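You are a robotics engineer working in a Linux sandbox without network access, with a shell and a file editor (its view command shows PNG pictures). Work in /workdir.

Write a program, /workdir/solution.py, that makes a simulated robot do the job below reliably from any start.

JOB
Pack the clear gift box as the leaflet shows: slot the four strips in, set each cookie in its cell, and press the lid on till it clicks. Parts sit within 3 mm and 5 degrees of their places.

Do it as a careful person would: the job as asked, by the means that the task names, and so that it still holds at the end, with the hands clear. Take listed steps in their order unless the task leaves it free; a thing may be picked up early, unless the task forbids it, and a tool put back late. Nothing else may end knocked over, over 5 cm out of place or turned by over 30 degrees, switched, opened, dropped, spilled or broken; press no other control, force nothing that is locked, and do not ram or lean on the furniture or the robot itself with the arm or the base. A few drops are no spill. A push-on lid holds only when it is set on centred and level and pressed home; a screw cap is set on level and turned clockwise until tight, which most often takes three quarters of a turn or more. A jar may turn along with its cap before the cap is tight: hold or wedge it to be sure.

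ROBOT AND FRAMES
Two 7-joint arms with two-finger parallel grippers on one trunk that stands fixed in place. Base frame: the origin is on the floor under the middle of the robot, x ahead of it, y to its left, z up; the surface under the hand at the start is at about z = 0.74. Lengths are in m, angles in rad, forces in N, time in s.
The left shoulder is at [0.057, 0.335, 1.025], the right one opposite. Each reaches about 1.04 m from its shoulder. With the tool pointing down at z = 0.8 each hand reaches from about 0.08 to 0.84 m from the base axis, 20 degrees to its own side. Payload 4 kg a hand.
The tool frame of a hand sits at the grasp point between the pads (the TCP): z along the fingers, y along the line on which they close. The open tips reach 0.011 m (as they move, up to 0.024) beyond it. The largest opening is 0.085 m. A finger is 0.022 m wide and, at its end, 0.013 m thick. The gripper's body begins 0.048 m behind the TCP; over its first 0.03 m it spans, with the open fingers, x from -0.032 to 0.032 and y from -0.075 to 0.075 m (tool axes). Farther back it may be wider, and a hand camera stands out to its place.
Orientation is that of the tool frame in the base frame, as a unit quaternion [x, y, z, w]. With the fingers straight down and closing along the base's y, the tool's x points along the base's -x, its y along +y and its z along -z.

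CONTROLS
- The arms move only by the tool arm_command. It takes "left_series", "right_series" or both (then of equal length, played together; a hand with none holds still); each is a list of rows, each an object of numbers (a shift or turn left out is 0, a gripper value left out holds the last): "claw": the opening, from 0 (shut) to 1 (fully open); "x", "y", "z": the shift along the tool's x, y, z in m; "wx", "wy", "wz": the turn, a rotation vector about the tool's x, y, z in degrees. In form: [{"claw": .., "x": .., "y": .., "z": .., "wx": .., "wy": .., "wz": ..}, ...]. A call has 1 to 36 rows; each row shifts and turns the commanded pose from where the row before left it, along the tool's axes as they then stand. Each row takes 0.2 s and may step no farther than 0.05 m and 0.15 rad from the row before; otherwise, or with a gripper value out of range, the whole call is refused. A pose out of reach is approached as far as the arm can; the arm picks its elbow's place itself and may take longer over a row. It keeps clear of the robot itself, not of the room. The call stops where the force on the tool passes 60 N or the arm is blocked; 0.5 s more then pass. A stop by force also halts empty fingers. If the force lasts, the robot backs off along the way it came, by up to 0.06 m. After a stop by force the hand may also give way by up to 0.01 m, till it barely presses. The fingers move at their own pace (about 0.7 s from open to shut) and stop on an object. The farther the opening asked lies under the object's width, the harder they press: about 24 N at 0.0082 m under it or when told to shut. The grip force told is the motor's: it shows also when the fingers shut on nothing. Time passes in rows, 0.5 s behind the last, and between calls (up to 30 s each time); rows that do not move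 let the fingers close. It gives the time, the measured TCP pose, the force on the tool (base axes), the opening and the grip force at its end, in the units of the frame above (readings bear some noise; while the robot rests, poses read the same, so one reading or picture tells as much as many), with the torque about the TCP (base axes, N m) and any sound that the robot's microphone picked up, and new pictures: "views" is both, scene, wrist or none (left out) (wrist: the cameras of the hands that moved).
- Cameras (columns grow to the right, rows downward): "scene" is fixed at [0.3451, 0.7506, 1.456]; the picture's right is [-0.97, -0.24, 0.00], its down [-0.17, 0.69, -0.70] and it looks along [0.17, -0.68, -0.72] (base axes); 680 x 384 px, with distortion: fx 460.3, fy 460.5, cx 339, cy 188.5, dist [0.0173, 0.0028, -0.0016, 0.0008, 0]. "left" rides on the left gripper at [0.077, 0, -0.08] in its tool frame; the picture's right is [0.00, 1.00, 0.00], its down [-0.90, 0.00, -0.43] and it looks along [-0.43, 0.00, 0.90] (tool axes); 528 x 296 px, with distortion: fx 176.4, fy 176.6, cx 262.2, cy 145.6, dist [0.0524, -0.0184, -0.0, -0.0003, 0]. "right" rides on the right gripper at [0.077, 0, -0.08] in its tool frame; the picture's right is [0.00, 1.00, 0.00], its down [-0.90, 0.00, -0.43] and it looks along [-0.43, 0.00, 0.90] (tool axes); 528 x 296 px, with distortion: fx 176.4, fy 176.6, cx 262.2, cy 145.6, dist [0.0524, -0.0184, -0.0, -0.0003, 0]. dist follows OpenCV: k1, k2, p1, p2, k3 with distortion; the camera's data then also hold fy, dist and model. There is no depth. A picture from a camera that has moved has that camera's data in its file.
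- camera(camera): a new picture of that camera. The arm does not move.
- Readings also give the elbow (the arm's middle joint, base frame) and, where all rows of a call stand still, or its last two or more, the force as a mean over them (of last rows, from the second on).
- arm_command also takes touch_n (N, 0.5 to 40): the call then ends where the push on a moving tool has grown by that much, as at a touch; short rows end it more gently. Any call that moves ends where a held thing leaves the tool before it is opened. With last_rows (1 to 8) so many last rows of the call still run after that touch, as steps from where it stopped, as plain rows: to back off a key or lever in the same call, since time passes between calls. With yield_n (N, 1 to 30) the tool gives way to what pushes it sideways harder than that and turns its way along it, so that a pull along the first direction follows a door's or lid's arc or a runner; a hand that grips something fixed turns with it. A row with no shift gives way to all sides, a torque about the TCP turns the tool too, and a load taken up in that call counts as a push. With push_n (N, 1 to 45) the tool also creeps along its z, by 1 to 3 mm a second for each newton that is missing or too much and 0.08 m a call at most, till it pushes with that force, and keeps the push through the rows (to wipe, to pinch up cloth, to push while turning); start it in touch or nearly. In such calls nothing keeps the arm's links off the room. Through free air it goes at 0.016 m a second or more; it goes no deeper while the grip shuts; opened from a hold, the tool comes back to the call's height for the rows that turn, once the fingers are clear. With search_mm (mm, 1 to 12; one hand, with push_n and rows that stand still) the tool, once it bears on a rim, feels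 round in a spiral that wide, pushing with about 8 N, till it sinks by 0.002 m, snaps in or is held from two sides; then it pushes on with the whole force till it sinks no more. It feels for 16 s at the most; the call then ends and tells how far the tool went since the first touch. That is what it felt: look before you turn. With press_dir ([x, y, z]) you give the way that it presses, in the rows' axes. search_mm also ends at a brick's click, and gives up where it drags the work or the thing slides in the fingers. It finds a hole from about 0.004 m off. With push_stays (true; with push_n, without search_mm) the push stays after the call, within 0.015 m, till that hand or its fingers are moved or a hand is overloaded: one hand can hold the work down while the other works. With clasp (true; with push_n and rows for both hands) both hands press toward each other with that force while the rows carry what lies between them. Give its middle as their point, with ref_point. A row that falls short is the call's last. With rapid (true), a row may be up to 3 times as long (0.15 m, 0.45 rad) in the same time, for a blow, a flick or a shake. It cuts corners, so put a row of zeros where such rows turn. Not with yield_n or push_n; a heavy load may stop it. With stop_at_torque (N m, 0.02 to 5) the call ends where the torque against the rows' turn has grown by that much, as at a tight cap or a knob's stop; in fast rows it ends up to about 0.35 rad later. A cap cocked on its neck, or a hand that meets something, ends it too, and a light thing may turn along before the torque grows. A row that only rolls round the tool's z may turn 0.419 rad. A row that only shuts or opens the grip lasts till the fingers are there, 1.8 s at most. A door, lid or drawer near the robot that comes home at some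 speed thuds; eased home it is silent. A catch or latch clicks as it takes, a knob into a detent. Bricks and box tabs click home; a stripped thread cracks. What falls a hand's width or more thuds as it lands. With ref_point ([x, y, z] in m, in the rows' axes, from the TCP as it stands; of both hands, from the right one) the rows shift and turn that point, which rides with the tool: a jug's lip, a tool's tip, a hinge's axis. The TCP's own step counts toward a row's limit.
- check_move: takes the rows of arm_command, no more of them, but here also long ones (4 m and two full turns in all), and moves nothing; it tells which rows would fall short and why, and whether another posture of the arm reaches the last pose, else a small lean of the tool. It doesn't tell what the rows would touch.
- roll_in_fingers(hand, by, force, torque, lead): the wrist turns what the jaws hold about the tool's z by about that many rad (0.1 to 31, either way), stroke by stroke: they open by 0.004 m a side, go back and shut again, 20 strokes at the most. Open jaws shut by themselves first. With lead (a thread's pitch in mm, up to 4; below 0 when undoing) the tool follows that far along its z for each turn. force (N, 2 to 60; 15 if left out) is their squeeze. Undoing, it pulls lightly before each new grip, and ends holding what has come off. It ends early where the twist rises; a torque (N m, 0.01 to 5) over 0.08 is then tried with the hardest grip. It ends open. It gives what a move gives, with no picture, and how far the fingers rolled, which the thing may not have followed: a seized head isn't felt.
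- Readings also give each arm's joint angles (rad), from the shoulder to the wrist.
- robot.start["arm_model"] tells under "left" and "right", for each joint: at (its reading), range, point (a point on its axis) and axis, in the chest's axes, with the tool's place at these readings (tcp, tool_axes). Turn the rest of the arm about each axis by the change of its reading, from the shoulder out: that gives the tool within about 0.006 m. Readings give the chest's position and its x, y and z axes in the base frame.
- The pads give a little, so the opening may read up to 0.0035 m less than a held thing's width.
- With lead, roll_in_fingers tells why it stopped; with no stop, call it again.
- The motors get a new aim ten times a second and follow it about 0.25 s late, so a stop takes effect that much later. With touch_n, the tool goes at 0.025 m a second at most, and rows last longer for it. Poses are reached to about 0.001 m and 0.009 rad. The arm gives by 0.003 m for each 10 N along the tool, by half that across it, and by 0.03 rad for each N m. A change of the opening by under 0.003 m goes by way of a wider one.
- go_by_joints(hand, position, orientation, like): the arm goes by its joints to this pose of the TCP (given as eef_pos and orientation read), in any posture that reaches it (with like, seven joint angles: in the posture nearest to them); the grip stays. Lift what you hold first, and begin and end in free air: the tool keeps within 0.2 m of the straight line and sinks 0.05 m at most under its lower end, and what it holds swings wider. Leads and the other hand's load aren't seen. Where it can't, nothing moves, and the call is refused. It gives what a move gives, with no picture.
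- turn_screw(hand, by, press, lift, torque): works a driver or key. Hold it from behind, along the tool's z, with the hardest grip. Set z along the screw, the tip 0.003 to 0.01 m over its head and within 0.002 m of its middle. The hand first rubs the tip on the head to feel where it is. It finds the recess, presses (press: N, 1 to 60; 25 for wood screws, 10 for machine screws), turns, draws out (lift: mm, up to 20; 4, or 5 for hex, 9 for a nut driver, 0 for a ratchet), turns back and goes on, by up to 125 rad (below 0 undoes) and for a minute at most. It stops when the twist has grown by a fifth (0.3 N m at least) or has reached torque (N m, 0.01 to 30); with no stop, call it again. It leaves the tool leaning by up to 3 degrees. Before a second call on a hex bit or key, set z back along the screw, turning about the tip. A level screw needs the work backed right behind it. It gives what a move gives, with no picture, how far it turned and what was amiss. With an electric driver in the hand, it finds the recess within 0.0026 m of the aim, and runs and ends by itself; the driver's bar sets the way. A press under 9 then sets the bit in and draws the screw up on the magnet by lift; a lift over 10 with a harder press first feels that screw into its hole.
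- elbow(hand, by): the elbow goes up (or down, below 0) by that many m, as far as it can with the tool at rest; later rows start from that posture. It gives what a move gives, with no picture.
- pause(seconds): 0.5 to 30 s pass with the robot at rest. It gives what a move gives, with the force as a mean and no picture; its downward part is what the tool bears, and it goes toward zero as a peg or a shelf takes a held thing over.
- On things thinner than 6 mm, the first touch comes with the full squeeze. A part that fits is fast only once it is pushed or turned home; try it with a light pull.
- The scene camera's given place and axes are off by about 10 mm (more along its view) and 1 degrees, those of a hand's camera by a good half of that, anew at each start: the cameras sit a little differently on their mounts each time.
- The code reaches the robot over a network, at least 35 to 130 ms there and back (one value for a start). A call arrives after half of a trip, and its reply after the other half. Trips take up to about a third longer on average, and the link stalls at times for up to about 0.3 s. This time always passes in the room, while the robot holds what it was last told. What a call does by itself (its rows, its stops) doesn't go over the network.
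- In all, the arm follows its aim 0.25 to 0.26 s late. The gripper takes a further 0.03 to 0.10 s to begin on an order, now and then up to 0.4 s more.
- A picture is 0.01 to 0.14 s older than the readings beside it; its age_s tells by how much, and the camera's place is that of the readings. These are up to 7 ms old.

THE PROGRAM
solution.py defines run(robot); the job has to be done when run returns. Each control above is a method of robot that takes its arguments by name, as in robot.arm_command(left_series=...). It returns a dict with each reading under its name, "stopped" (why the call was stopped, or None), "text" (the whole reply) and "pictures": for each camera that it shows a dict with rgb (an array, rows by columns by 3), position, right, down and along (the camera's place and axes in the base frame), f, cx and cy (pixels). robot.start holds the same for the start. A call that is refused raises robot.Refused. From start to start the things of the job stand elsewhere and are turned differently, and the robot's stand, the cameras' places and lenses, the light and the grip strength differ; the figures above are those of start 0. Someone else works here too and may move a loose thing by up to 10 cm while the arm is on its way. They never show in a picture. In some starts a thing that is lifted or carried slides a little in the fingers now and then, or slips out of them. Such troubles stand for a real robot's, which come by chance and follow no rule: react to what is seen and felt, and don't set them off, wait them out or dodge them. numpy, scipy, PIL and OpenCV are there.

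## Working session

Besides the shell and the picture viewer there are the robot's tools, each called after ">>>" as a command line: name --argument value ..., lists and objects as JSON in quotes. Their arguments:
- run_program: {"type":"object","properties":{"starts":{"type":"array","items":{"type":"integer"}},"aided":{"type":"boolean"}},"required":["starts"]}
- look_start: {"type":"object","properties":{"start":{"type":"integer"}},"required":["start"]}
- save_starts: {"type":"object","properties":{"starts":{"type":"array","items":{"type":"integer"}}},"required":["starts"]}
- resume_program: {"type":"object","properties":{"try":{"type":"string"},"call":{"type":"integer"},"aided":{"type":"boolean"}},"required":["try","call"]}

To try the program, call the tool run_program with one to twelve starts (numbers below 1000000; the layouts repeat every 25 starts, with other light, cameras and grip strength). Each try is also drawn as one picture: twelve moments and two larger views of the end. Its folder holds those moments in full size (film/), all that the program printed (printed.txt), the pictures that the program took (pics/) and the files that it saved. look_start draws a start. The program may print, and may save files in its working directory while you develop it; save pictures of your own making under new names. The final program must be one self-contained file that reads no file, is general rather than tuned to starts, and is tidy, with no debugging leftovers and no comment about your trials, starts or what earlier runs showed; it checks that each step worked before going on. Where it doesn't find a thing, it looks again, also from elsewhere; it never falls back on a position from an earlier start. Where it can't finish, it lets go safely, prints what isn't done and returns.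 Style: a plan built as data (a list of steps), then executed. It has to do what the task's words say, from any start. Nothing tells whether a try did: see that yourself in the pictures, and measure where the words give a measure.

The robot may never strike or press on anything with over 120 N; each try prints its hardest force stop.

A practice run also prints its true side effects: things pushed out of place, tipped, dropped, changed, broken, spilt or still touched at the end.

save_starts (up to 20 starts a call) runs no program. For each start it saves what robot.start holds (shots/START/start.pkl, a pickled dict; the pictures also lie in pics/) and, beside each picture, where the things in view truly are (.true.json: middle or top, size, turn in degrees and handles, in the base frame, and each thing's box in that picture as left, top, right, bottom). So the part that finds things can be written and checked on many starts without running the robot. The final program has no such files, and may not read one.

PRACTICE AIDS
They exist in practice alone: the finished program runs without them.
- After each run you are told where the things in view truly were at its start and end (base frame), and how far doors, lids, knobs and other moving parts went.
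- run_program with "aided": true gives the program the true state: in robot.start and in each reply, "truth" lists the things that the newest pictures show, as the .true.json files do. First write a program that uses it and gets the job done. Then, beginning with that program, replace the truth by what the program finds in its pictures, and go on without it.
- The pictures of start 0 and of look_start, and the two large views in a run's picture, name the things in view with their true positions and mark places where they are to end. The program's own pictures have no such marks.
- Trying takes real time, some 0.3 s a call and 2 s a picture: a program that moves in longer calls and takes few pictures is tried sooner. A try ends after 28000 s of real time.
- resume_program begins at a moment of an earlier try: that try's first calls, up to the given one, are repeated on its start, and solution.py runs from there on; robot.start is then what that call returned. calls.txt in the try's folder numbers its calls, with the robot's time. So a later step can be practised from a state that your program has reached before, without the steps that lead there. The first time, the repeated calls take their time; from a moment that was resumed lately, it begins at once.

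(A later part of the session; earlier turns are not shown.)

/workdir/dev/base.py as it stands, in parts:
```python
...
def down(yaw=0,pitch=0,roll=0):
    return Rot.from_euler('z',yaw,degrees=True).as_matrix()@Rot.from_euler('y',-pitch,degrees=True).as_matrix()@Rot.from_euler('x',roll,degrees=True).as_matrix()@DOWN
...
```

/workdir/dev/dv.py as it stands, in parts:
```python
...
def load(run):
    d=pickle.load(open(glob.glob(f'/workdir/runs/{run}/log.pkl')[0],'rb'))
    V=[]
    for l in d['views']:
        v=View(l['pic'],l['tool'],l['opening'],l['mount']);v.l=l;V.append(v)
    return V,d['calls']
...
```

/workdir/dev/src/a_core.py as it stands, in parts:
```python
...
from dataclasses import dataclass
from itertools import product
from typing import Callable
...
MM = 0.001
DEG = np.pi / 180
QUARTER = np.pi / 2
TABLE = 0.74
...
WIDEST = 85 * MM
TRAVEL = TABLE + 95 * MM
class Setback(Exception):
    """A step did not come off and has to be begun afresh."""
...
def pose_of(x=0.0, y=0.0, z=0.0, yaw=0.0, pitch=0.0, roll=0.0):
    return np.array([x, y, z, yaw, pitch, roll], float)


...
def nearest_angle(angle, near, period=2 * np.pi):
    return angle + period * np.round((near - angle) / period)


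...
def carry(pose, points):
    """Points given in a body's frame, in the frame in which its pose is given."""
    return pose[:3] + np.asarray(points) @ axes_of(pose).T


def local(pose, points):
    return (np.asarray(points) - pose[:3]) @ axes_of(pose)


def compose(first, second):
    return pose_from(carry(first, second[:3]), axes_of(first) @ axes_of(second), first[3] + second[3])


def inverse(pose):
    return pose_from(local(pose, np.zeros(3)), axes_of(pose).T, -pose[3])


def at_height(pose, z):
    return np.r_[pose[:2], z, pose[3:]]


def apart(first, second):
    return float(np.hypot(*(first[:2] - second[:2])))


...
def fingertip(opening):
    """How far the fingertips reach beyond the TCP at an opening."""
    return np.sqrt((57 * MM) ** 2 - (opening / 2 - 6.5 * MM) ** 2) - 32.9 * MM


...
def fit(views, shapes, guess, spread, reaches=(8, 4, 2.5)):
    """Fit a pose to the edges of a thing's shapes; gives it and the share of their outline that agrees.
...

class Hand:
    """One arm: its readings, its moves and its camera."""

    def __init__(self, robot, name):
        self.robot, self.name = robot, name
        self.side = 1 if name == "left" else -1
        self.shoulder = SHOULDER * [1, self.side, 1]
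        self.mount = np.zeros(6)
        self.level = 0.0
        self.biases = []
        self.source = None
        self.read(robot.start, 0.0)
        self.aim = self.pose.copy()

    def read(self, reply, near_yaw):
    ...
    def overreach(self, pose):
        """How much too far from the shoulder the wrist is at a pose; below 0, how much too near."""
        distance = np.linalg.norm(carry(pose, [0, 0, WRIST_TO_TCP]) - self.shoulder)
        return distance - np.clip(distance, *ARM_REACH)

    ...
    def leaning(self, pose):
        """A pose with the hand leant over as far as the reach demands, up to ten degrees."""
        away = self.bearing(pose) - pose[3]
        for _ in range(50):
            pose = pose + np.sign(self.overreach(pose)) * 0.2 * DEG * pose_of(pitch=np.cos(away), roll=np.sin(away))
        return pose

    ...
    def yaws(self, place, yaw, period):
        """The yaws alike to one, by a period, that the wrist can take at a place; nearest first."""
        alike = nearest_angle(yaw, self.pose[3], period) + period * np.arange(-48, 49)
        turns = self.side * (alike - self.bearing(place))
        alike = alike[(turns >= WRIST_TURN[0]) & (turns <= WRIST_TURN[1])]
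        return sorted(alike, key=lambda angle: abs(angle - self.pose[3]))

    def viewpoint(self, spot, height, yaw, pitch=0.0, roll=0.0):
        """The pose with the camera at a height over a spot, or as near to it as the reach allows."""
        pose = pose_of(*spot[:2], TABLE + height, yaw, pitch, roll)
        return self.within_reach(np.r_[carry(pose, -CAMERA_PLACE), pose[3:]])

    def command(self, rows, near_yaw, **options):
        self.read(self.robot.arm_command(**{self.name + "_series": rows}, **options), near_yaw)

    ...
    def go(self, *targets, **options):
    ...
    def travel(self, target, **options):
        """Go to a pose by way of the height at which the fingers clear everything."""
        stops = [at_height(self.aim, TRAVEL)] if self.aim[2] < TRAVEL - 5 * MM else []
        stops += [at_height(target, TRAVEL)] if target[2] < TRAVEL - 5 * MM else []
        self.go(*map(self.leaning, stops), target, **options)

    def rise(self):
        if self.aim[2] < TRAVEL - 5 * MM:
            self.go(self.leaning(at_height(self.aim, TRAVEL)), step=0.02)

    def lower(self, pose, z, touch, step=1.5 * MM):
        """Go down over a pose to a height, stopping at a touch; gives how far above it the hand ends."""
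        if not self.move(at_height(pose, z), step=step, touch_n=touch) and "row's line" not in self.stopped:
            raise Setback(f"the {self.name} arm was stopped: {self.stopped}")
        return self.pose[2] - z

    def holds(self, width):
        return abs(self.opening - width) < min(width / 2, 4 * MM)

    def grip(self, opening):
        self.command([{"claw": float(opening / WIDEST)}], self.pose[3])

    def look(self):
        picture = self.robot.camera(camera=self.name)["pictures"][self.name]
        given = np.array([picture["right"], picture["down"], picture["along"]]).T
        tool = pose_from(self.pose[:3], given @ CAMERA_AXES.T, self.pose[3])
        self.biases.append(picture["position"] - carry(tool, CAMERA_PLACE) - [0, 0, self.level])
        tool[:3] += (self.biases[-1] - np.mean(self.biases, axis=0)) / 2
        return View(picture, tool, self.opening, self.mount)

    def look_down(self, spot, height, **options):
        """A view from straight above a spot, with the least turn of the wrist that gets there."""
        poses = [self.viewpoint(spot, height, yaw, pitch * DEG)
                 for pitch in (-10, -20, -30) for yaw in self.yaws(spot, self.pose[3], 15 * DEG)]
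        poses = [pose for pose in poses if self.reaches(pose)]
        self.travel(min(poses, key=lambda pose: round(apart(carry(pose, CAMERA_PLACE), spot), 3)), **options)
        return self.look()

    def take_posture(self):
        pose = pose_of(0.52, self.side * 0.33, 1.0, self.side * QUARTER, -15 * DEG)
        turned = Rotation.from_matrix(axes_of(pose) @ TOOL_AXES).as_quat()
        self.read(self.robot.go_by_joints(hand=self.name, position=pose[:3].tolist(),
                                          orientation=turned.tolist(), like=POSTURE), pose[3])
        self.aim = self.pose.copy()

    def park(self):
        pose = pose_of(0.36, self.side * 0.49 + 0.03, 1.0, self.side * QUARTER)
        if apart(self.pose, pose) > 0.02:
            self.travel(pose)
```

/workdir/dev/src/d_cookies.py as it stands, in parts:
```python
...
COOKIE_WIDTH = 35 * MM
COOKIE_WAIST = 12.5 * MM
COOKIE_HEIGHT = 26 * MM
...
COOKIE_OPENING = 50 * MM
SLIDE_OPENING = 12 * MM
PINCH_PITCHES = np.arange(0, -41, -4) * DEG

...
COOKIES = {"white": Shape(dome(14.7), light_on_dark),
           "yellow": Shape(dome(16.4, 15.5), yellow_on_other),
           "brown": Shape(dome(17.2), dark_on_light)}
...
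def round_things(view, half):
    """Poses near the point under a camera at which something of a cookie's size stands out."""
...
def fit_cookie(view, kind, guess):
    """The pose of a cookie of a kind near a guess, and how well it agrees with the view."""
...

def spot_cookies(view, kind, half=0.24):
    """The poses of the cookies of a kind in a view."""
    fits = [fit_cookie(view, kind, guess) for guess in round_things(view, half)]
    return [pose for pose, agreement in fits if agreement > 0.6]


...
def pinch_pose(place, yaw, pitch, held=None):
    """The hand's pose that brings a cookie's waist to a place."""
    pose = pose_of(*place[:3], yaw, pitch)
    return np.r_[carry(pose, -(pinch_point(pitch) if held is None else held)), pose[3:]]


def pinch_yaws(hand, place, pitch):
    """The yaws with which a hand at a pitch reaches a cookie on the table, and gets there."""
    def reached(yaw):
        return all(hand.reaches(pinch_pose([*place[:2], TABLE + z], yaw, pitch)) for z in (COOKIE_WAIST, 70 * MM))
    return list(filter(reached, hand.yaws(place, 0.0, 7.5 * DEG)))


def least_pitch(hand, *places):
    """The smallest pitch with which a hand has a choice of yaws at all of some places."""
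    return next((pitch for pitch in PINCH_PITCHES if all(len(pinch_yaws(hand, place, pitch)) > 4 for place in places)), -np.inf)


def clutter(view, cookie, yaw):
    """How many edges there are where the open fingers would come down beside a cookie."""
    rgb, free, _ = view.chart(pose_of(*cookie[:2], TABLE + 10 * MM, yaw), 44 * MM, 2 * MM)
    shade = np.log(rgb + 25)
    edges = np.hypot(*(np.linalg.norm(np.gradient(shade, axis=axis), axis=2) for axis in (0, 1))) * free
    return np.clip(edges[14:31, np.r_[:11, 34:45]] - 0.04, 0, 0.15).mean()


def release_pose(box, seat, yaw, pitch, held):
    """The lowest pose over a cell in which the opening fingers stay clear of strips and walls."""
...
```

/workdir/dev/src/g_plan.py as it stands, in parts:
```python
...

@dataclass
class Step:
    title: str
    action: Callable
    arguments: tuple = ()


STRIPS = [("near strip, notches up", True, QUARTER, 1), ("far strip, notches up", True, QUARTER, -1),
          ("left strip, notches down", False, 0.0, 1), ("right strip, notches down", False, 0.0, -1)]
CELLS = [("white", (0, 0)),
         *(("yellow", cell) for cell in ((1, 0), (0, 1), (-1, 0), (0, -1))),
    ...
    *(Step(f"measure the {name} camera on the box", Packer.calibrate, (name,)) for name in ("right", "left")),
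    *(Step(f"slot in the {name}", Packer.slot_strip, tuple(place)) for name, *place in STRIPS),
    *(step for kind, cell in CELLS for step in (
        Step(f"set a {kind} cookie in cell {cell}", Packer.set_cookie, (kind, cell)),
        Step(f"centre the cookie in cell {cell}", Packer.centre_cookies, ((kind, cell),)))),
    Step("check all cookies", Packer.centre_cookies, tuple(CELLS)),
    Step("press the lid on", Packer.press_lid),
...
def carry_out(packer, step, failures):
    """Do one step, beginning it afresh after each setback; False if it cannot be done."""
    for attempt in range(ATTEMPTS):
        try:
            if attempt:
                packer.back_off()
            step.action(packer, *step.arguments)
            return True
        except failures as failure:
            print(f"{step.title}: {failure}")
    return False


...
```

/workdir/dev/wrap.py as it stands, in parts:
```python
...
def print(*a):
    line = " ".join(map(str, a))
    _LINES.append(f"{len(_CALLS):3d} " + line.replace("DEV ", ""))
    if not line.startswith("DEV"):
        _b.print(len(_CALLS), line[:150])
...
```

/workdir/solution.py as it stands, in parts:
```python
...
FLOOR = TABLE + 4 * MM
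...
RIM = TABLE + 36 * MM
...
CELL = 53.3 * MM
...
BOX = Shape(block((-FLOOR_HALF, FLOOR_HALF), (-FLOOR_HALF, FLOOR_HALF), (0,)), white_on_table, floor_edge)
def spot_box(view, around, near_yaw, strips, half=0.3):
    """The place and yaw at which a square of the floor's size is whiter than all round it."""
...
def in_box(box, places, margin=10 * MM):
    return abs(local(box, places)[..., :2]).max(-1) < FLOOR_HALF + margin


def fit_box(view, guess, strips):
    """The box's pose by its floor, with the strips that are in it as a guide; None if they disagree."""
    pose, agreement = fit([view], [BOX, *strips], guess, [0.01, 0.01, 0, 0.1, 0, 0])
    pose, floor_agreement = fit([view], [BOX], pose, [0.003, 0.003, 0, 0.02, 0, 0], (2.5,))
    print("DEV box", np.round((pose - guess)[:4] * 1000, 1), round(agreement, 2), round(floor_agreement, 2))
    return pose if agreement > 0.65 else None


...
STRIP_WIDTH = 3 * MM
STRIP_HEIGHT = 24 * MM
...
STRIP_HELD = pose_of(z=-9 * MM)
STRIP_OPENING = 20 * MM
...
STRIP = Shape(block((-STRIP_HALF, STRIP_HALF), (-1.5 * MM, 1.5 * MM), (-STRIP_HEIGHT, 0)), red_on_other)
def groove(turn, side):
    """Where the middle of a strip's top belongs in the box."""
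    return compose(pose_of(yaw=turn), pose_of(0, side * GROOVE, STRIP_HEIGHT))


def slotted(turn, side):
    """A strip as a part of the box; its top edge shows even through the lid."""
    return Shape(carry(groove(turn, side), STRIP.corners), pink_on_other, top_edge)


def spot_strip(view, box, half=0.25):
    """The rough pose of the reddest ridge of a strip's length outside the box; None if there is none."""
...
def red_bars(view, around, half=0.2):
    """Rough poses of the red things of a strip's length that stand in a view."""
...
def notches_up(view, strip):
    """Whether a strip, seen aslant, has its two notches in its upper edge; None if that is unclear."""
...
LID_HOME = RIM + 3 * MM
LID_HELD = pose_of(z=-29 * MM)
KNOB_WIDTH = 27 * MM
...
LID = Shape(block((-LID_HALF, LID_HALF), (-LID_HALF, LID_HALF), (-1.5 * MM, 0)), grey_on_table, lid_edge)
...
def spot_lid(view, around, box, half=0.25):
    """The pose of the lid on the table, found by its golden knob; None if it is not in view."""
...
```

```bash
cd /workdir/dev; python3 - <<'EOF'
p='src/a_core.py'; s=open(p).read()
s=s.replace('''        self.source = None
''','''        self.load = None
''')
s=s.replace('''class Hand:
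''','''@dataclass
class Load:
    """What a hand carries, and the hand's pose when it took it."""
    name: str
    width: float
    source: np.ndarray


class Hand:
''')
s=s.replace('''    def holds(self, width):
        return abs(self.opening - width) < min(width / 2, 4 * MM)

    def grip(self, opening):
        self.command([{"claw": float(opening / WIDEST)}], self.pose[3])
''','''    def grip(self, opening):
        self.command([{"claw": float(opening / WIDEST)}], self.pose[3])

    def holds(self):
        return self.load is not None and abs(self.opening - self.load.width) < min(self.load.width / 2, 5 * MM)

    def check_load(self):
        if not self.holds():
            raise Setback(f"the {self.load.name} is not between the fingers")

    def take(self, name, grasp, width):
        """Come down on a thing, close the fingers on it and lift it."""
        if self.lower(grasp, grasp[2], touch=3, step=4 * MM) > 5 * MM:
            raise Setback(f"the fingers met something beside the {name}")
        self.grip(0)
        print("DEV take", name, f(self.pose - grasp), self.opening, self.force)
        self.load = Load(name, width, self.aim.copy())
        self.check_load()
        self.rise()

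    def release(self, opening):
        self.load = None
        self.grip(opening)
        self.rise()

    def put_back(self):
        """Set the load down where it was taken from."""
        source = self.load.source
        for _ in range(3):
            self.travel(self.leaning(at_height(source, source[2] + 30 * MM)))
            if self.lower(source, source[2] - 2 * MM, touch=4, step=3 * MM) < 9 * MM:
                break
        self.release(self.opening + 12 * MM)

    def back_off(self):
        """After a setback: get clear, with open fingers unless they still carry their load."""
        if not self.holds():
            self.release(min(self.opening + 10 * MM, WIDEST))
        self.rise()
''')
s=s.replace('''    def look_down(self, spot, height, **options):''','''    def look_down(self, spot, height, opening=WIDEST):''')
s=s.replace('''spot), 3)), **options)
        return self.look()''','''spot), 3)),
                    opening=None if self.load else opening)
        return self.look()''')
open(p,'w').write(s)
p='src/d_cookies.py'; s=open(p).read()
s=s.replace('''    """The poses of the cookies of a kind in a view."""
    fits = [fit_cookie(view, kind, guess) for guess in round_things(view, half)]
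    return [pose for pose, agreement in fits if agreement > 0.6]
''','''    """The cookies of a kind that a view shows outside the box: their poses, and how sure each is."""
    fits = [fit_cookie(view, kind, guess) for guess in round_things(view, half) if not in_box(box, guess[:3])]
    return [(pose, agreement) for pose, agreement in fits if agreement > 0.6 and pose[1] < COOKIE_BOUND]
''').replace("def spot_cookies(view, kind, half=0.24):","def spot_cookies(view, kind, box, half):")
s=s.replace("SLIDE_OPENING = 12 * MM\n","COOKIE_BOUND = 0.36\nSLIDE_OPENING = 12 * MM\n")
open(p,'w').write(s)
p='src/g_plan.py'; s=open(p).read()
s=s.replace('''    *(Step(f"slot in the {name}", Packer.slot_strip, tuple(place)) for name, *place in STRIPS),
''','''    *(step for name, up, turn, side in STRIPS for step in (
        Step(f"slot in the {name}", Packer.slot_strip, (up, turn, side)),
        Step(f"press down the {name}", Packer.press_strip, (turn, side)))),
''')
s=s.replace("packer.back_off()","packer.hand.back_off()")
open(p,'w').write(s)
p='src/a_core.py'; s=open(p).read()
s=s.replace("from itertools import product","from itertools import cycle, product")
open(p,'w').write(s)
EOF
cat > src/f_packer.py <<'EOF'
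# ---------------------------------------------------------------- the work

LOOKOUTS = [np.array(spot) for spot in product((0.38, 0.64), (-0.22, -0.02, 0.18, 0.38))]
SURVEY = [(np.array(spot), height) for height, spots in (
    (0.3, [(0.38, -0.02), (0.38, -0.22), (0.64, -0.22), (0.64, -0.02), (0.68, 0.14), (0.38, 0.18)]),
    (0.24, [(x, y) for y in (0.06, -0.12, -0.3) for x in (0.3, 0.51, 0.72)])) for spot in spots]
ENTRY_SHIFTS = np.array([0, 0, 0.7, -0.7, 0, 1.4, -1.4, 0.7, -0.7, 2, -2]) * MM


def f(p): return np.r_[(p[:3]*1000).round(1),(p[3:]/DEG).round(1)]  # DEV


class Packer:
    """The steps of the job, and what has been seen of the table so far."""

    def __init__(self, robot):
        self.left, self.right = Hand(robot, "left"), Hand(robot, "right")
        self.hand = self.left
        self.box = pose_of(*np.mean(LOOKOUTS, axis=0), FLOOR)
        self.strips = []
        self.rack = None
        self.survey = cycle(SURVEY)
        self.sightings = {kind: [] for kind in COOKIES}
        self.waist = None

    def use(self, hand):
        """Make a hand the working one, with the other out of its way."""
        if hand is not self.hand:
            self.hand.park()
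            self.hand = hand
        return hand

    def search(self, name, first, spot):
        """Look from a place, then from the lookouts round about, until a thing is spotted."""
        for place in [first] + sorted(LOOKOUTS, key=lambda lookout: apart(lookout, first)):
            found = spot(self.hand.look_down(place, 0.3), place)
            if found is not None:
                return found
        raise Setback(f"no {name} was found")

    def take_postures(self):
        for hand in (self.right, self.left):
            hand.take_posture()
            hand.grip(WIDEST)
            hand.park()

    def withdraw(self):
        """Put back whatever is still held, and take the hands away."""
        for hand in (self.left, self.right):
            if hand.load:
                self.use(hand).put_back()
        self.hand.park()

    # ------------------------------------------------------------ the box

    def find_box(self):
        self.box = self.search("box", self.box, lambda view, around: spot_box(view, around, self.box[3], self.strips))

    def calibrate(self, name):
        self.use(getattr(self, name))
        self.find_box()
        if not calibrate(self.hand, self.box):
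            raise Setback("the views of the box disagree")

    def see_box(self, yaw=None):
        """Measure the box's pose afresh; gives the view."""
        hand = self.hand
        for _ in range(3):
            if yaw is None:
                view = hand.look_down(self.box, 0.235)
            else:
                hand.travel(hand.viewpoint(carry(pose_of(*self.box[:3], yaw), [-0.045, 0, 0]), 0.21, yaw))
                view = hand.look()
            box = fit_box(view, self.box, self.strips)
            if box is not None:
                self.box = box
                return view
            self.find_box()
        raise Setback("the box could not be measured")

    def box_stands(self, view):
        """Whether a close view shows the box where it was measured."""
        shapes = self.strips if len(self.strips) > 2 else [BOX]
        box, agreement = fit([view], shapes, self.box, [0.005, 0.005, 0, 0.05, 0, 0], (4, 2.5))
        print("DEV stands", f(box - self.box)[[0, 1, 3]], round(agreement, 2))
        return agreement > 0.68 and apart(box, self.box) < 3.5 * MM

    # ------------------------------------------------------------ strips

    def choose_strip(self, near, up):
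        """Look across the strips that stand near a pose for one with its notches the right way."""
        if near is None:
            return None
        hand = self.hand
        bearing = hand.bearing(near)
        yaw = max(nearest_angle(near[3] + QUARTER, bearing, np.pi), bearing + 10 * DEG)
        for back in (0.07, 0.13, 0.19, 0.02):
            spot = carry(pose_of(*near[:3], yaw), [-back, 0, 0])
            hand.travel(hand.viewpoint(spot, 0.2, yaw, 12 * DEG), opening=WIDEST)
            view = hand.look()
            for strip in sorted(red_bars(view, near), key=lambda bar: apart(bar, view.eye)):
                if not in_box(self.box, strip[:3], 25 * MM) and notches_up(view, strip) == up:
                    return strip
        return None

    def pick_strip(self, up):
        hand = self.hand
        strip = self.choose_strip(self.rack, up)
        if strip is None:
            strip = self.search("strip", self.box + pose_of(0.1, 0.05),
                                lambda view, _: self.choose_strip(spot_strip(view, self.box), up))
        strip[3] = hand.yaws(strip, strip[3], np.pi)[0]
        self.rack = strip
        hand.travel(hand.leaning(compose(strip, pose_of(z=32 * MM))), opening=STRIP_OPENING)
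        strip, agreement = fit([hand.look()], [STRIP], strip, [0.005, 0.005, 0, 0.05, 0, 0], (10, 5, 2.5))
        print("DEV strip", f(strip), round(agreement, 2))
        if agreement < 0.5:
            raise Setback("the strip is no longer where it was seen")
        hand.take("strip", hand.leaning(compose(strip, inverse(STRIP_HELD))), STRIP_WIDTH)

    def strip_in_hand(self, view):
        self.hand.check_load()
        strip, agreement = fit([view], [STRIP], compose(view.tool, STRIP_HELD), [0.005, 0.002, 0, 0.02, 0, 0], (10, 5, 2.5))
        print("DEV held", f(compose(inverse(view.tool), strip)), round(agreement, 2))
        return compose(inverse(view.tool), strip)

    def feel_home(self, home):
        """Lower the strip, shifting along it while it catches on the rim or a notch; False if it never goes in."""
        hand, entry = self.hand, home[2] + RIM - FLOOR
        for shift in ENTRY_SHIFTS:
            pose = compose(home, pose_of(shift))
            hand.go(at_height(pose, max(hand.aim[2], entry) + 3 * MM), step=4 * MM)
            hand.lower(pose, entry - 5 * MM, touch=2, step=MM)
            print("DEV entry", f(hand.pose - home), hand.stopped is not None)
            if not hand.stopped:
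                gap = hand.lower(pose, home[2] - 4 * MM, touch=4) - 4 * MM
                print("DEV home", f(hand.pose - home), hand.force)
                if gap < 7 * MM:
                    return True
        return False

    def slot_strip(self, up, turn, side):
        """Slot a strip with its notches up or down into the grooves on one side of the box's middle."""
        hand = self.use(self.left)
        if not hand.load:
            self.pick_strip(up)
        yaw = hand.yaws(self.box, self.box[3] + turn, np.pi)[0]
        held = self.strip_in_hand(self.see_box(yaw))
        seat = compose(self.box, groove(turn, side))
        seat[3] = nearest_angle(seat[3], yaw, np.pi)
        hand.go(at_height(compose(seat, inverse(held)), RIM + STRIP_HEIGHT + 18 * MM), step=0.02)
        view = hand.look()
        held = self.strip_in_hand(view)
        if not self.box_stands(view):
            raise Setback("the box has shifted")
        if not self.feel_home(compose(seat, inverse(held))):
            hand.put_back()
            raise Setback("the strip does not go into its grooves")
        self.strips.append(slotted(turn, side))
        hand.release(14 * MM)

    def press_strip(self, turn, side):
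        """Press on a slotted strip with a fingertip, and feel that it is down."""
        hand = self.hand
        top = compose(self.box, groove(turn, side))
        top[3] = nearest_angle(top[3], hand.pose[3], np.pi)
        top = compose(top, pose_of(0, 6 * MM, fingertip(0)))
        hand.travel(at_height(top, top[2] + 14 * MM), opening=0)
        gap = hand.lower(top, top[2] - 4 * MM, touch=5) - 4 * MM
        print("DEV pressed", round(gap * 1000, 1), hand.force)
        if abs(gap) > 2.5 * MM:
            hand.rise()
            self.see_box()
            raise Setback("the strip's top is not at its height")

    # ------------------------------------------------------------ cookies

    def sight(self, kind, cookie, agreement):
        """Note where a cookie was seen; the surest sighting comes last."""
        known = [item for item in self.sightings[kind] if apart(item[0], cookie) > 0.025]
        self.sightings[kind] = sorted(known + [(cookie, agreement)], key=lambda item: item[1])

    def survey_cookies(self):
        """Look for cookies from the next lookout."""
        spot, height = next(self.survey)
        view = self.use(self.right if spot[1] < 0.1 else self.left).look_down(spot, height)
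        for kind in COOKIES:
            for cookie, agreement in spot_cookies(view, kind, self.box, 0.8 * height):
                self.sight(kind, cookie, agreement)
        print("DEV sightings", spot, {k[0]: [f(c)[:2].round().astype(int).tolist() for c, a in v] for k, v in self.sightings.items()})

    def find_cookie(self, kind, seat):
        """Bring the better hand over a cookie of a kind; gives the cookie's pose and the view of it."""
        for _ in range(len(SURVEY) + 1):
            while self.sightings[kind]:
                cookie, _ = self.sightings[kind].pop()
                hand = self.use(max((self.left, self.right), key=lambda h: (least_pitch(h, cookie, seat), h is self.hand)))
                for _ in range(3):
                    view = hand.look_down(cookie, 0.2, COOKIE_OPENING)
                    near = spot_cookies(view, kind, self.box, 0.15)
                    if not near:
                        break
                    cookie, agreement = min(near, key=lambda item: apart(item[0], view.eye))
                    print("DEV cookie", kind, hand.name, f(cookie)[:2], round(agreement, 2))
                    if apart(cookie, view.eye) < 0.015 and agreement > 0.7:
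                        self.sight(kind, cookie, 2.0)
                        return cookie, view
            self.survey_cookies()
        raise Setback(f"no {kind} cookie was found")

    def pick_cookie(self, kind, seat):
        cookie, view = self.find_cookie(kind, seat)
        hand = self.hand
        least = least_pitch(hand, cookie, seat)
        choices = [(clutter(view, cookie, yaw) - 0.02 * pitch + 0.001 * abs(yaw - hand.pose[3]), yaw, pitch)
                   for pitch in PINCH_PITCHES[PINCH_PITCHES <= least][:3] if np.isfinite(least)
                   for yaw in pinch_yaws(hand, cookie, pitch)]
        if not choices:
            raise Setback(f"the {kind} cookie is out of reach")
        _, yaw, pitch = min(choices)
        waist = at_height(cookie, TABLE + COOKIE_WAIST)[:3]
        grasp = pinch_pose(waist, yaw, pitch)
        hand.travel(at_height(grasp, grasp[2] + 35 * MM))
        again, agreement = fit_cookie(hand.look(), kind, cookie)
        print("DEV hover", round(pitch / DEG), round(min(choices)[0], 3), f(again - cookie)[:2], round(agreement, 2))
        if agreement < 0.4 or apart(again, cookie) > 5 * MM:
            raise Setback(f"the {kind} cookie is no longer where it was seen")
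        hand.take(f"{kind} cookie", grasp, COOKIE_WIDTH)
        self.waist = local(hand.load.source, waist) * [1, 0, 1]

    def seat(self, cell):
        return compose(self.box, pose_of(*np.array(cell) * CELL))

    def set_cookie(self, kind, cell):
        """Set a cookie of a kind into a cell of the box."""
        if not self.hand.load:
            self.pick_cookie(kind, self.seat(cell))
        hand, seat = self.hand, self.seat(cell)
        pitch = hand.load.source[4]
        poses = [release_pose(self.box, seat, yaw, pitch, self.waist) for yaw in pinch_yaws(hand, seat, pitch)]
        if not poses:
            hand.put_back()
            raise Setback("the cell is out of reach")
        pose = min(poses, key=lambda pose: pose[2] + 0.001 * abs(pose[3] - hand.pose[3]))
        hand.travel(at_height(pose, pose[2] + 22 * MM), step=0.025)
        view = hand.look()
        hand.check_load()
        if not self.box_stands(view):
            measured = self.box
            self.see_box()
            if apart(self.box, measured) > MM:
                raise Setback("the box has shifted")
            hand.travel(at_height(pose, pose[2] + 22 * MM), step=0.025)
        gap = hand.lower(pose, pose[2], touch=3, step=4 * MM)
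        print("DEV drop", cell, round((pose[2] - FLOOR) * 1000), f(hand.pose - pose), hand.stopped is not None)
        if gap > 4 * MM:
            raise Setback("the cookie met something over its cell")
        self.sightings[kind].pop()
        hand.release(42 * MM)

    def measure_cookie(self, view, kind, cell):
        """The pose of the cookie in a cell, from a view of the box or else from right over the cell."""
        for height in (0.2, 0.17, 0.23, None):
            cookie, agreement = fit_cookie(view, kind, self.seat(cell))
            print("DEV landed", cell, f(cookie - self.seat(cell))[:2], round(agreement, 2))
            if agreement > 0.5:
                return cookie
            if height:
                view = self.hand.look_down(self.seat(cell), height)
        raise Setback(f"no upright {kind} cookie shows in its cell")

    def slide_cookie(self, cookie, seat):
        """Lay the fingertips on a cookie's dome and slide it to the middle of its cell."""
        way = np.r_[seat[:2] - cookie[:2], np.zeros(4)]
        start = compose(seat, pose_of(*np.clip(local(seat, cookie[:3])[:2], -2.5 * MM, 2.5 * MM),
                                      COOKIE_HEIGHT + fingertip(SLIDE_OPENING)))
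        hand = self.use(min((self.hand, self.left, self.right), key=lambda h: abs(h.overreach(at_height(start, TRAVEL)))))
        start[3] = hand.yaws(start, np.arctan2(way[1], way[0]) + QUARTER, np.pi)[0]
        hand.travel(hand.leaning(at_height(start, start[2] + 12 * MM)), opening=SLIDE_OPENING)
        start = hand.leaning(start)
        gap = hand.lower(start, start[2] - 4 * MM, touch=2, step=MM) - 4 * MM
        print("DEV slide", f(way)[:2], round(gap * 1000, 1), hand.stopped is not None)
        if hand.stopped and gap < 4 * MM:
            pressed = hand.aim - pose_of(z=0.8 * MM)
            hand.go(pressed, pressed + way, step=MM)
        hand.go(hand.aim + pose_of(z=6 * MM), step=2 * MM)

    def centre_cookies(self, slack, *cells):
        """See that the cookies in some cells sit in the middle of them, and slide those that do not."""
        for _ in range(3):
            view = self.see_box()
            cookies = [(self.measure_cookie(view, kind, cell), self.seat(cell)) for kind, cell in cells]
            astray = [pair for pair in cookies if apart(*pair) > slack]
            if not astray:
                return
            for cookie, seat in astray:
                self.slide_cookie(cookie, seat)
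        raise Setback("a cookie does not stay in the middle of its cell")

    # ------------------------------------------------------------ the lid

    def pick_lid(self):
        hand = self.hand
        lid = self.search("lid", self.box + pose_of(0, 0.2), lambda view, around: spot_lid(view, around, self.box))
        lid[3] = hand.yaws(lid, lid[3], QUARTER)[0]
        hand.travel(hand.viewpoint(carry(lid, [-0.04, 0, 0]), 0.2, lid[3]), opening=45 * MM)
        lid = fit([hand.look()], [LID], lid, [0.005, 0.005, 0, 0.05, 0, 0])[0]
        hand.travel(compose(lid, pose_of(z=0.06)))
        lid, agreement = fit([hand.look()], [LID], lid, [0.005, 0.005, 0, 0.05, 0, 0])
        print("DEV lid", f(lid), round(agreement, 2))
        if agreement < 0.5:
            raise Setback("the lid is no longer where it was seen")
        hand.take("lid", compose(lid, inverse(LID_HELD)), KNOB_WIDTH)

    def lid_in_hand(self, view):
        self.hand.check_load()
        lid, agreement = fit([view], [LID], compose(view.tool, LID_HELD), [0.005, 0.002, 0.003, 0.03, 0.03, 0])
        print("DEV held", f(compose(inverse(view.tool), lid)), round(agreement, 2))
        return compose(inverse(view.tool), lid)

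    def press_lid(self):
        """Set the lid on the box and press until it clicks."""
        self.use(self.right if self.left.load else self.left)
        self.see_box()
        hand = self.use(self.left)
        if not hand.load:
            self.pick_lid()
        seat = pose_of(*self.box[:2], LID_HOME, hand.yaws(self.box, self.box[3], QUARTER)[0])
        hand.travel(at_height(seat, TRAVEL), step=0.025)
        view = hand.look()
        home = compose(seat, inverse(self.lid_in_hand(view)))
        if not self.box_stands(view):
            raise Setback("the box has shifted")
        hand.go(at_height(home, home[2] + 13 * MM), step=0.01)
        self.lid_in_hand(hand.look())  # DEV
        gap = hand.lower(home, home[2] - 3 * MM, touch=3, step=MM) - 3 * MM
        print("DEV lid touch", f(hand.pose - home), hand.reply.get("heard"))
        if gap > 4.5 * MM:
            raise Setback("the lid rests on the rim")
        for force in (14, 22, 32):
            hand.lower(home, hand.aim[2] - 20 * MM, touch=force, step=MM)
            print("DEV lid press", force, f(hand.pose - home), hand.force, hand.reply.get("heard"))
            if hand.reply.get("heard"):
                hand.release(45 * MM)
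                hand.look()  # DEV
                return
        raise Setback("the lid does not click")


EOF
sed -i 's/Packer.centre_cookies, ((kind, cell),))/Packer.centre_cookies, (1.7 * MM, (kind, cell)))/; s/Packer.centre_cookies, tuple(CELLS))/Packer.centre_cookies, (2 * MM, *CELLS))/' src/g_plan.py
cat src/*.py wrap.py > ../solution.py; python3 -m pyflakes ../solution.py 2>&1 | head; cd ../runs; grep -hE "lid (touch|press)|  ?lid \[" 022_*/dev.txt | cut -c1-100 | sed -E 's/ +/ /g'; for s in 25 26 27 29 35 36 37; do grep -E "held|stands" 022_start$s/dev.txt | tail -4 | sed -E 's/ +/ /g' | tr '\n' '|'; echo; done; cat 022_*/dev.txt | grep -E "stands" | awk '{print $NF}' | sort -n | head -8 | tr '\n' ' '; cat 022_*/dev.txt | grep -c " slide"; cat 022_*/dev.txt | grep "entry" | awk '{print $NF}' | sort | uniq -c
```

```text
python3.13: No module named pyflakes
307 lid [494.7 342.2 752. 91.9 -0. 0. ] 0.99
309 take lid [ 0.5 0.5 0.6 0.2 0.2 -0.1] 0.0266 [ 0.2 -0.8 -0.1]
316 lid touch [-0.2 -0.1 1.3 -0.2 0. 0. ] None
317 lid press 14 [-0.1 -0.2 1.2 -0.2 0.2 -0.2] [-0.2 0.7 0.8] None
318 lid press 22 [-0.3 -0.1 -0.2 -0.2 0.2 -0.2] [-1.1 0. 0.7] snap
289 lid [360.8 187.6 752. 83.9 -0. 0. ] 1.0
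291 take lid [ 0.8 -0.4 1.5 -0.1 0.2 -0.2] 0.0269 [-1. 0.6 3.2]
298 lid touch [ 1. 0.2 1.7 0.1 0. -0.2] None
299 lid press 14 [ 0.5 -0.2 1.5 0.2 0.1 -0.2] [-0.4 0. 2.5] None
300 lid press 22 [ 0.3 -0.2 0.1 0.1 0. -0.2] [-1.5 -0.3 0.6] snap
269 lid [418.8 301.7 752. 95.3 -0. 0. ] 1.0
271 take lid [-0.5 -0. 0.6 -0.4 0. 0.3] 0.0265 [-1.3 0.2 1.5]
278 lid touch [-0.2 -0.5 1.1 0.1 0. -0. ] None
279 lid press 14 [-0.1 -0.8 1.1 0.1 0.1 0.1] [-0.6 0.1 2.9] None
280 lid press 22 [-0. -0.3 -0.3 0.1 0.1 0.1] [-1. 1.4 3. ] snap
316 lid [380.2 274.1 752. 85.3 -0. 0. ] 0.93
318 take lid [ 0.5 0. -0.1 -0.1 -0.3 -0. ] 0.0268 [-0.1 -1.1 2. ]
325 lid touch [-0.1 0.2 1. -0.1 0.1 -0. ] None
326 lid press 14 [ 0.2 -0. 1. -0.1 0.1 -0. ] [-1.6 -0.5 0.7] None
327 lid press 22 [ 0.3 -0.1 0. -0.1 0. -0.1] [-0.6 -0.3 1.7] snap
301 lid [463.7 363.9 752. 81.2 -0. 0. ] 1.0
303 take lid [-0.4 0.2 0.3 0. -0. 0.2] 0.0268 [0. 0. 1.7]
310 lid touch [ 0.1 -0.3 1.1 -0.2 0. 0.2] None
311 lid press 14 [ 0.2 -0.4 1.1 -0.2 0.1 0.1] [-0.6 0.2 1.6] None
312 lid press 22 [ 0.4 -0.4 -0.1 -0.2 0.1 0.1] [-0.7 -0.3 -0.1] snap
329 lid [525.6 402.5 752. 103. -0. 0. ] 1.0
331 take lid [-0.3 0. 0.8 0.3 -0.2 0.1] 0.0267 [-0.5 0.1 0.4]
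338 lid touch [ 0.2 0.1 1.2 -0. -0.1 -0.1] None
339 lid press 14 [ 0.3 -0.1 1.1 -0. -0.1 -0. ] [-1.3 0. 1.8] None
340 lid press 22 [ 0.3 0.2 -0.3 -0. -0.2 -0.2] [-0.6 -0.8 1.6] snap
327 lid [370.3 408.8 752. 76.7 -0. 0. ] 0.81
329 take lid [-0.3 0.3 0.4 -0. 0.3 -0.1] 0.0268 [ 0.1 0.4 -0.1]
336 lid touch [-0.4 -0.1 1. 0.2 0.2 0.1] None
337 lid press 14 [-0.3 -0.2 1. 0.2 0.3 0. ] [-0.4 0.2 1. ] None
338 lid press 22 [-0.2 0.2 0.2 0.2 0.1 -0. ] [-1.7 0.4 0.6] snap
310 held [ -0.7 0.5 -29.7 -0.1 0.2 0. ] 1.0|313 held [ -0.7 0.5 -29.6 -0.1 0.2 0. ] 0.88|313 stands [-0.1 0.9 0.1] 0.87|315 held [ -0.7 0.6 -29.5 -0.1 0.2 0. ] 0.87|
292 held [ 0. 0.4 -30.4 -0.1 0.1 -0. ] 1.0|295 held [ -0. 0.4 -30.4 -0.1 0.1 0. ] 0.9|295 stands [ 0.1 0.1 -0. ] 0.89|297 held [ -0. 0.4 -30.4 -0.1 0.1 0. ] 0.91|
272 held [ -0.2 -0.1 -30.1 -0.1 0.2 0. ] 1.0|275 held [ -0.2 0. -30.1 -0.1 0.2 0. ] 0.79|275 stands [-0. 0.7 0. ] 0.89|277 held [ -0.2 0. -30.1 -0.1 0.2 -0. ] 0.88|
319 held [ 0.2 0.1 -29.1 0.1 0.3 0. ] 0.95|322 held [ 0.1 0. -29. 0. 0.5 -0. ] 0.89|322 stands [0. 0.6 0. ] 0.88|324 held [ 0.1 0. -29.1 0.1 0.5 0. ] 0.91|
304 held [ -0.2 -0.1 -29.6 -0.1 0.1 -0. ] 1.0|307 held [ -0.2 -0.1 -29.6 -0.1 0. 0. ] 0.96|307 stands [ 0.2 0.7 -0. ] 0.88|309 held [ -0.2 -0.1 -29.6 -0.1 0.1 0. ] 0.97|
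332 held [ 0.3 0.1 -29.9 -0.1 0.3 0. ] 1.0|335 held [ 0.3 0.1 -30. -0.1 0.3 -0. ] 0.88|335 stands [-0.2 0.2 -0.2] 0.87|337 held [ 0.3 0.1 -30. -0.1 0.3 0. ] 0.88|
330 held [ -0.2 0.1 -29.6 -0. -0. 0. ] 0.91|333 held [ -0.2 0.1 -29.5 -0. 0.1 0. ] 0.64|333 stands [-0.7 0.9 0. ] 0.88|335 held [ -0.2 -0.1 -29.6 -0. 0.2 0. ] 0.66|
0.7 0.71 0.72 0.73 0.74 0.75 0.76 0.76 10
     41 False
      7 True
```

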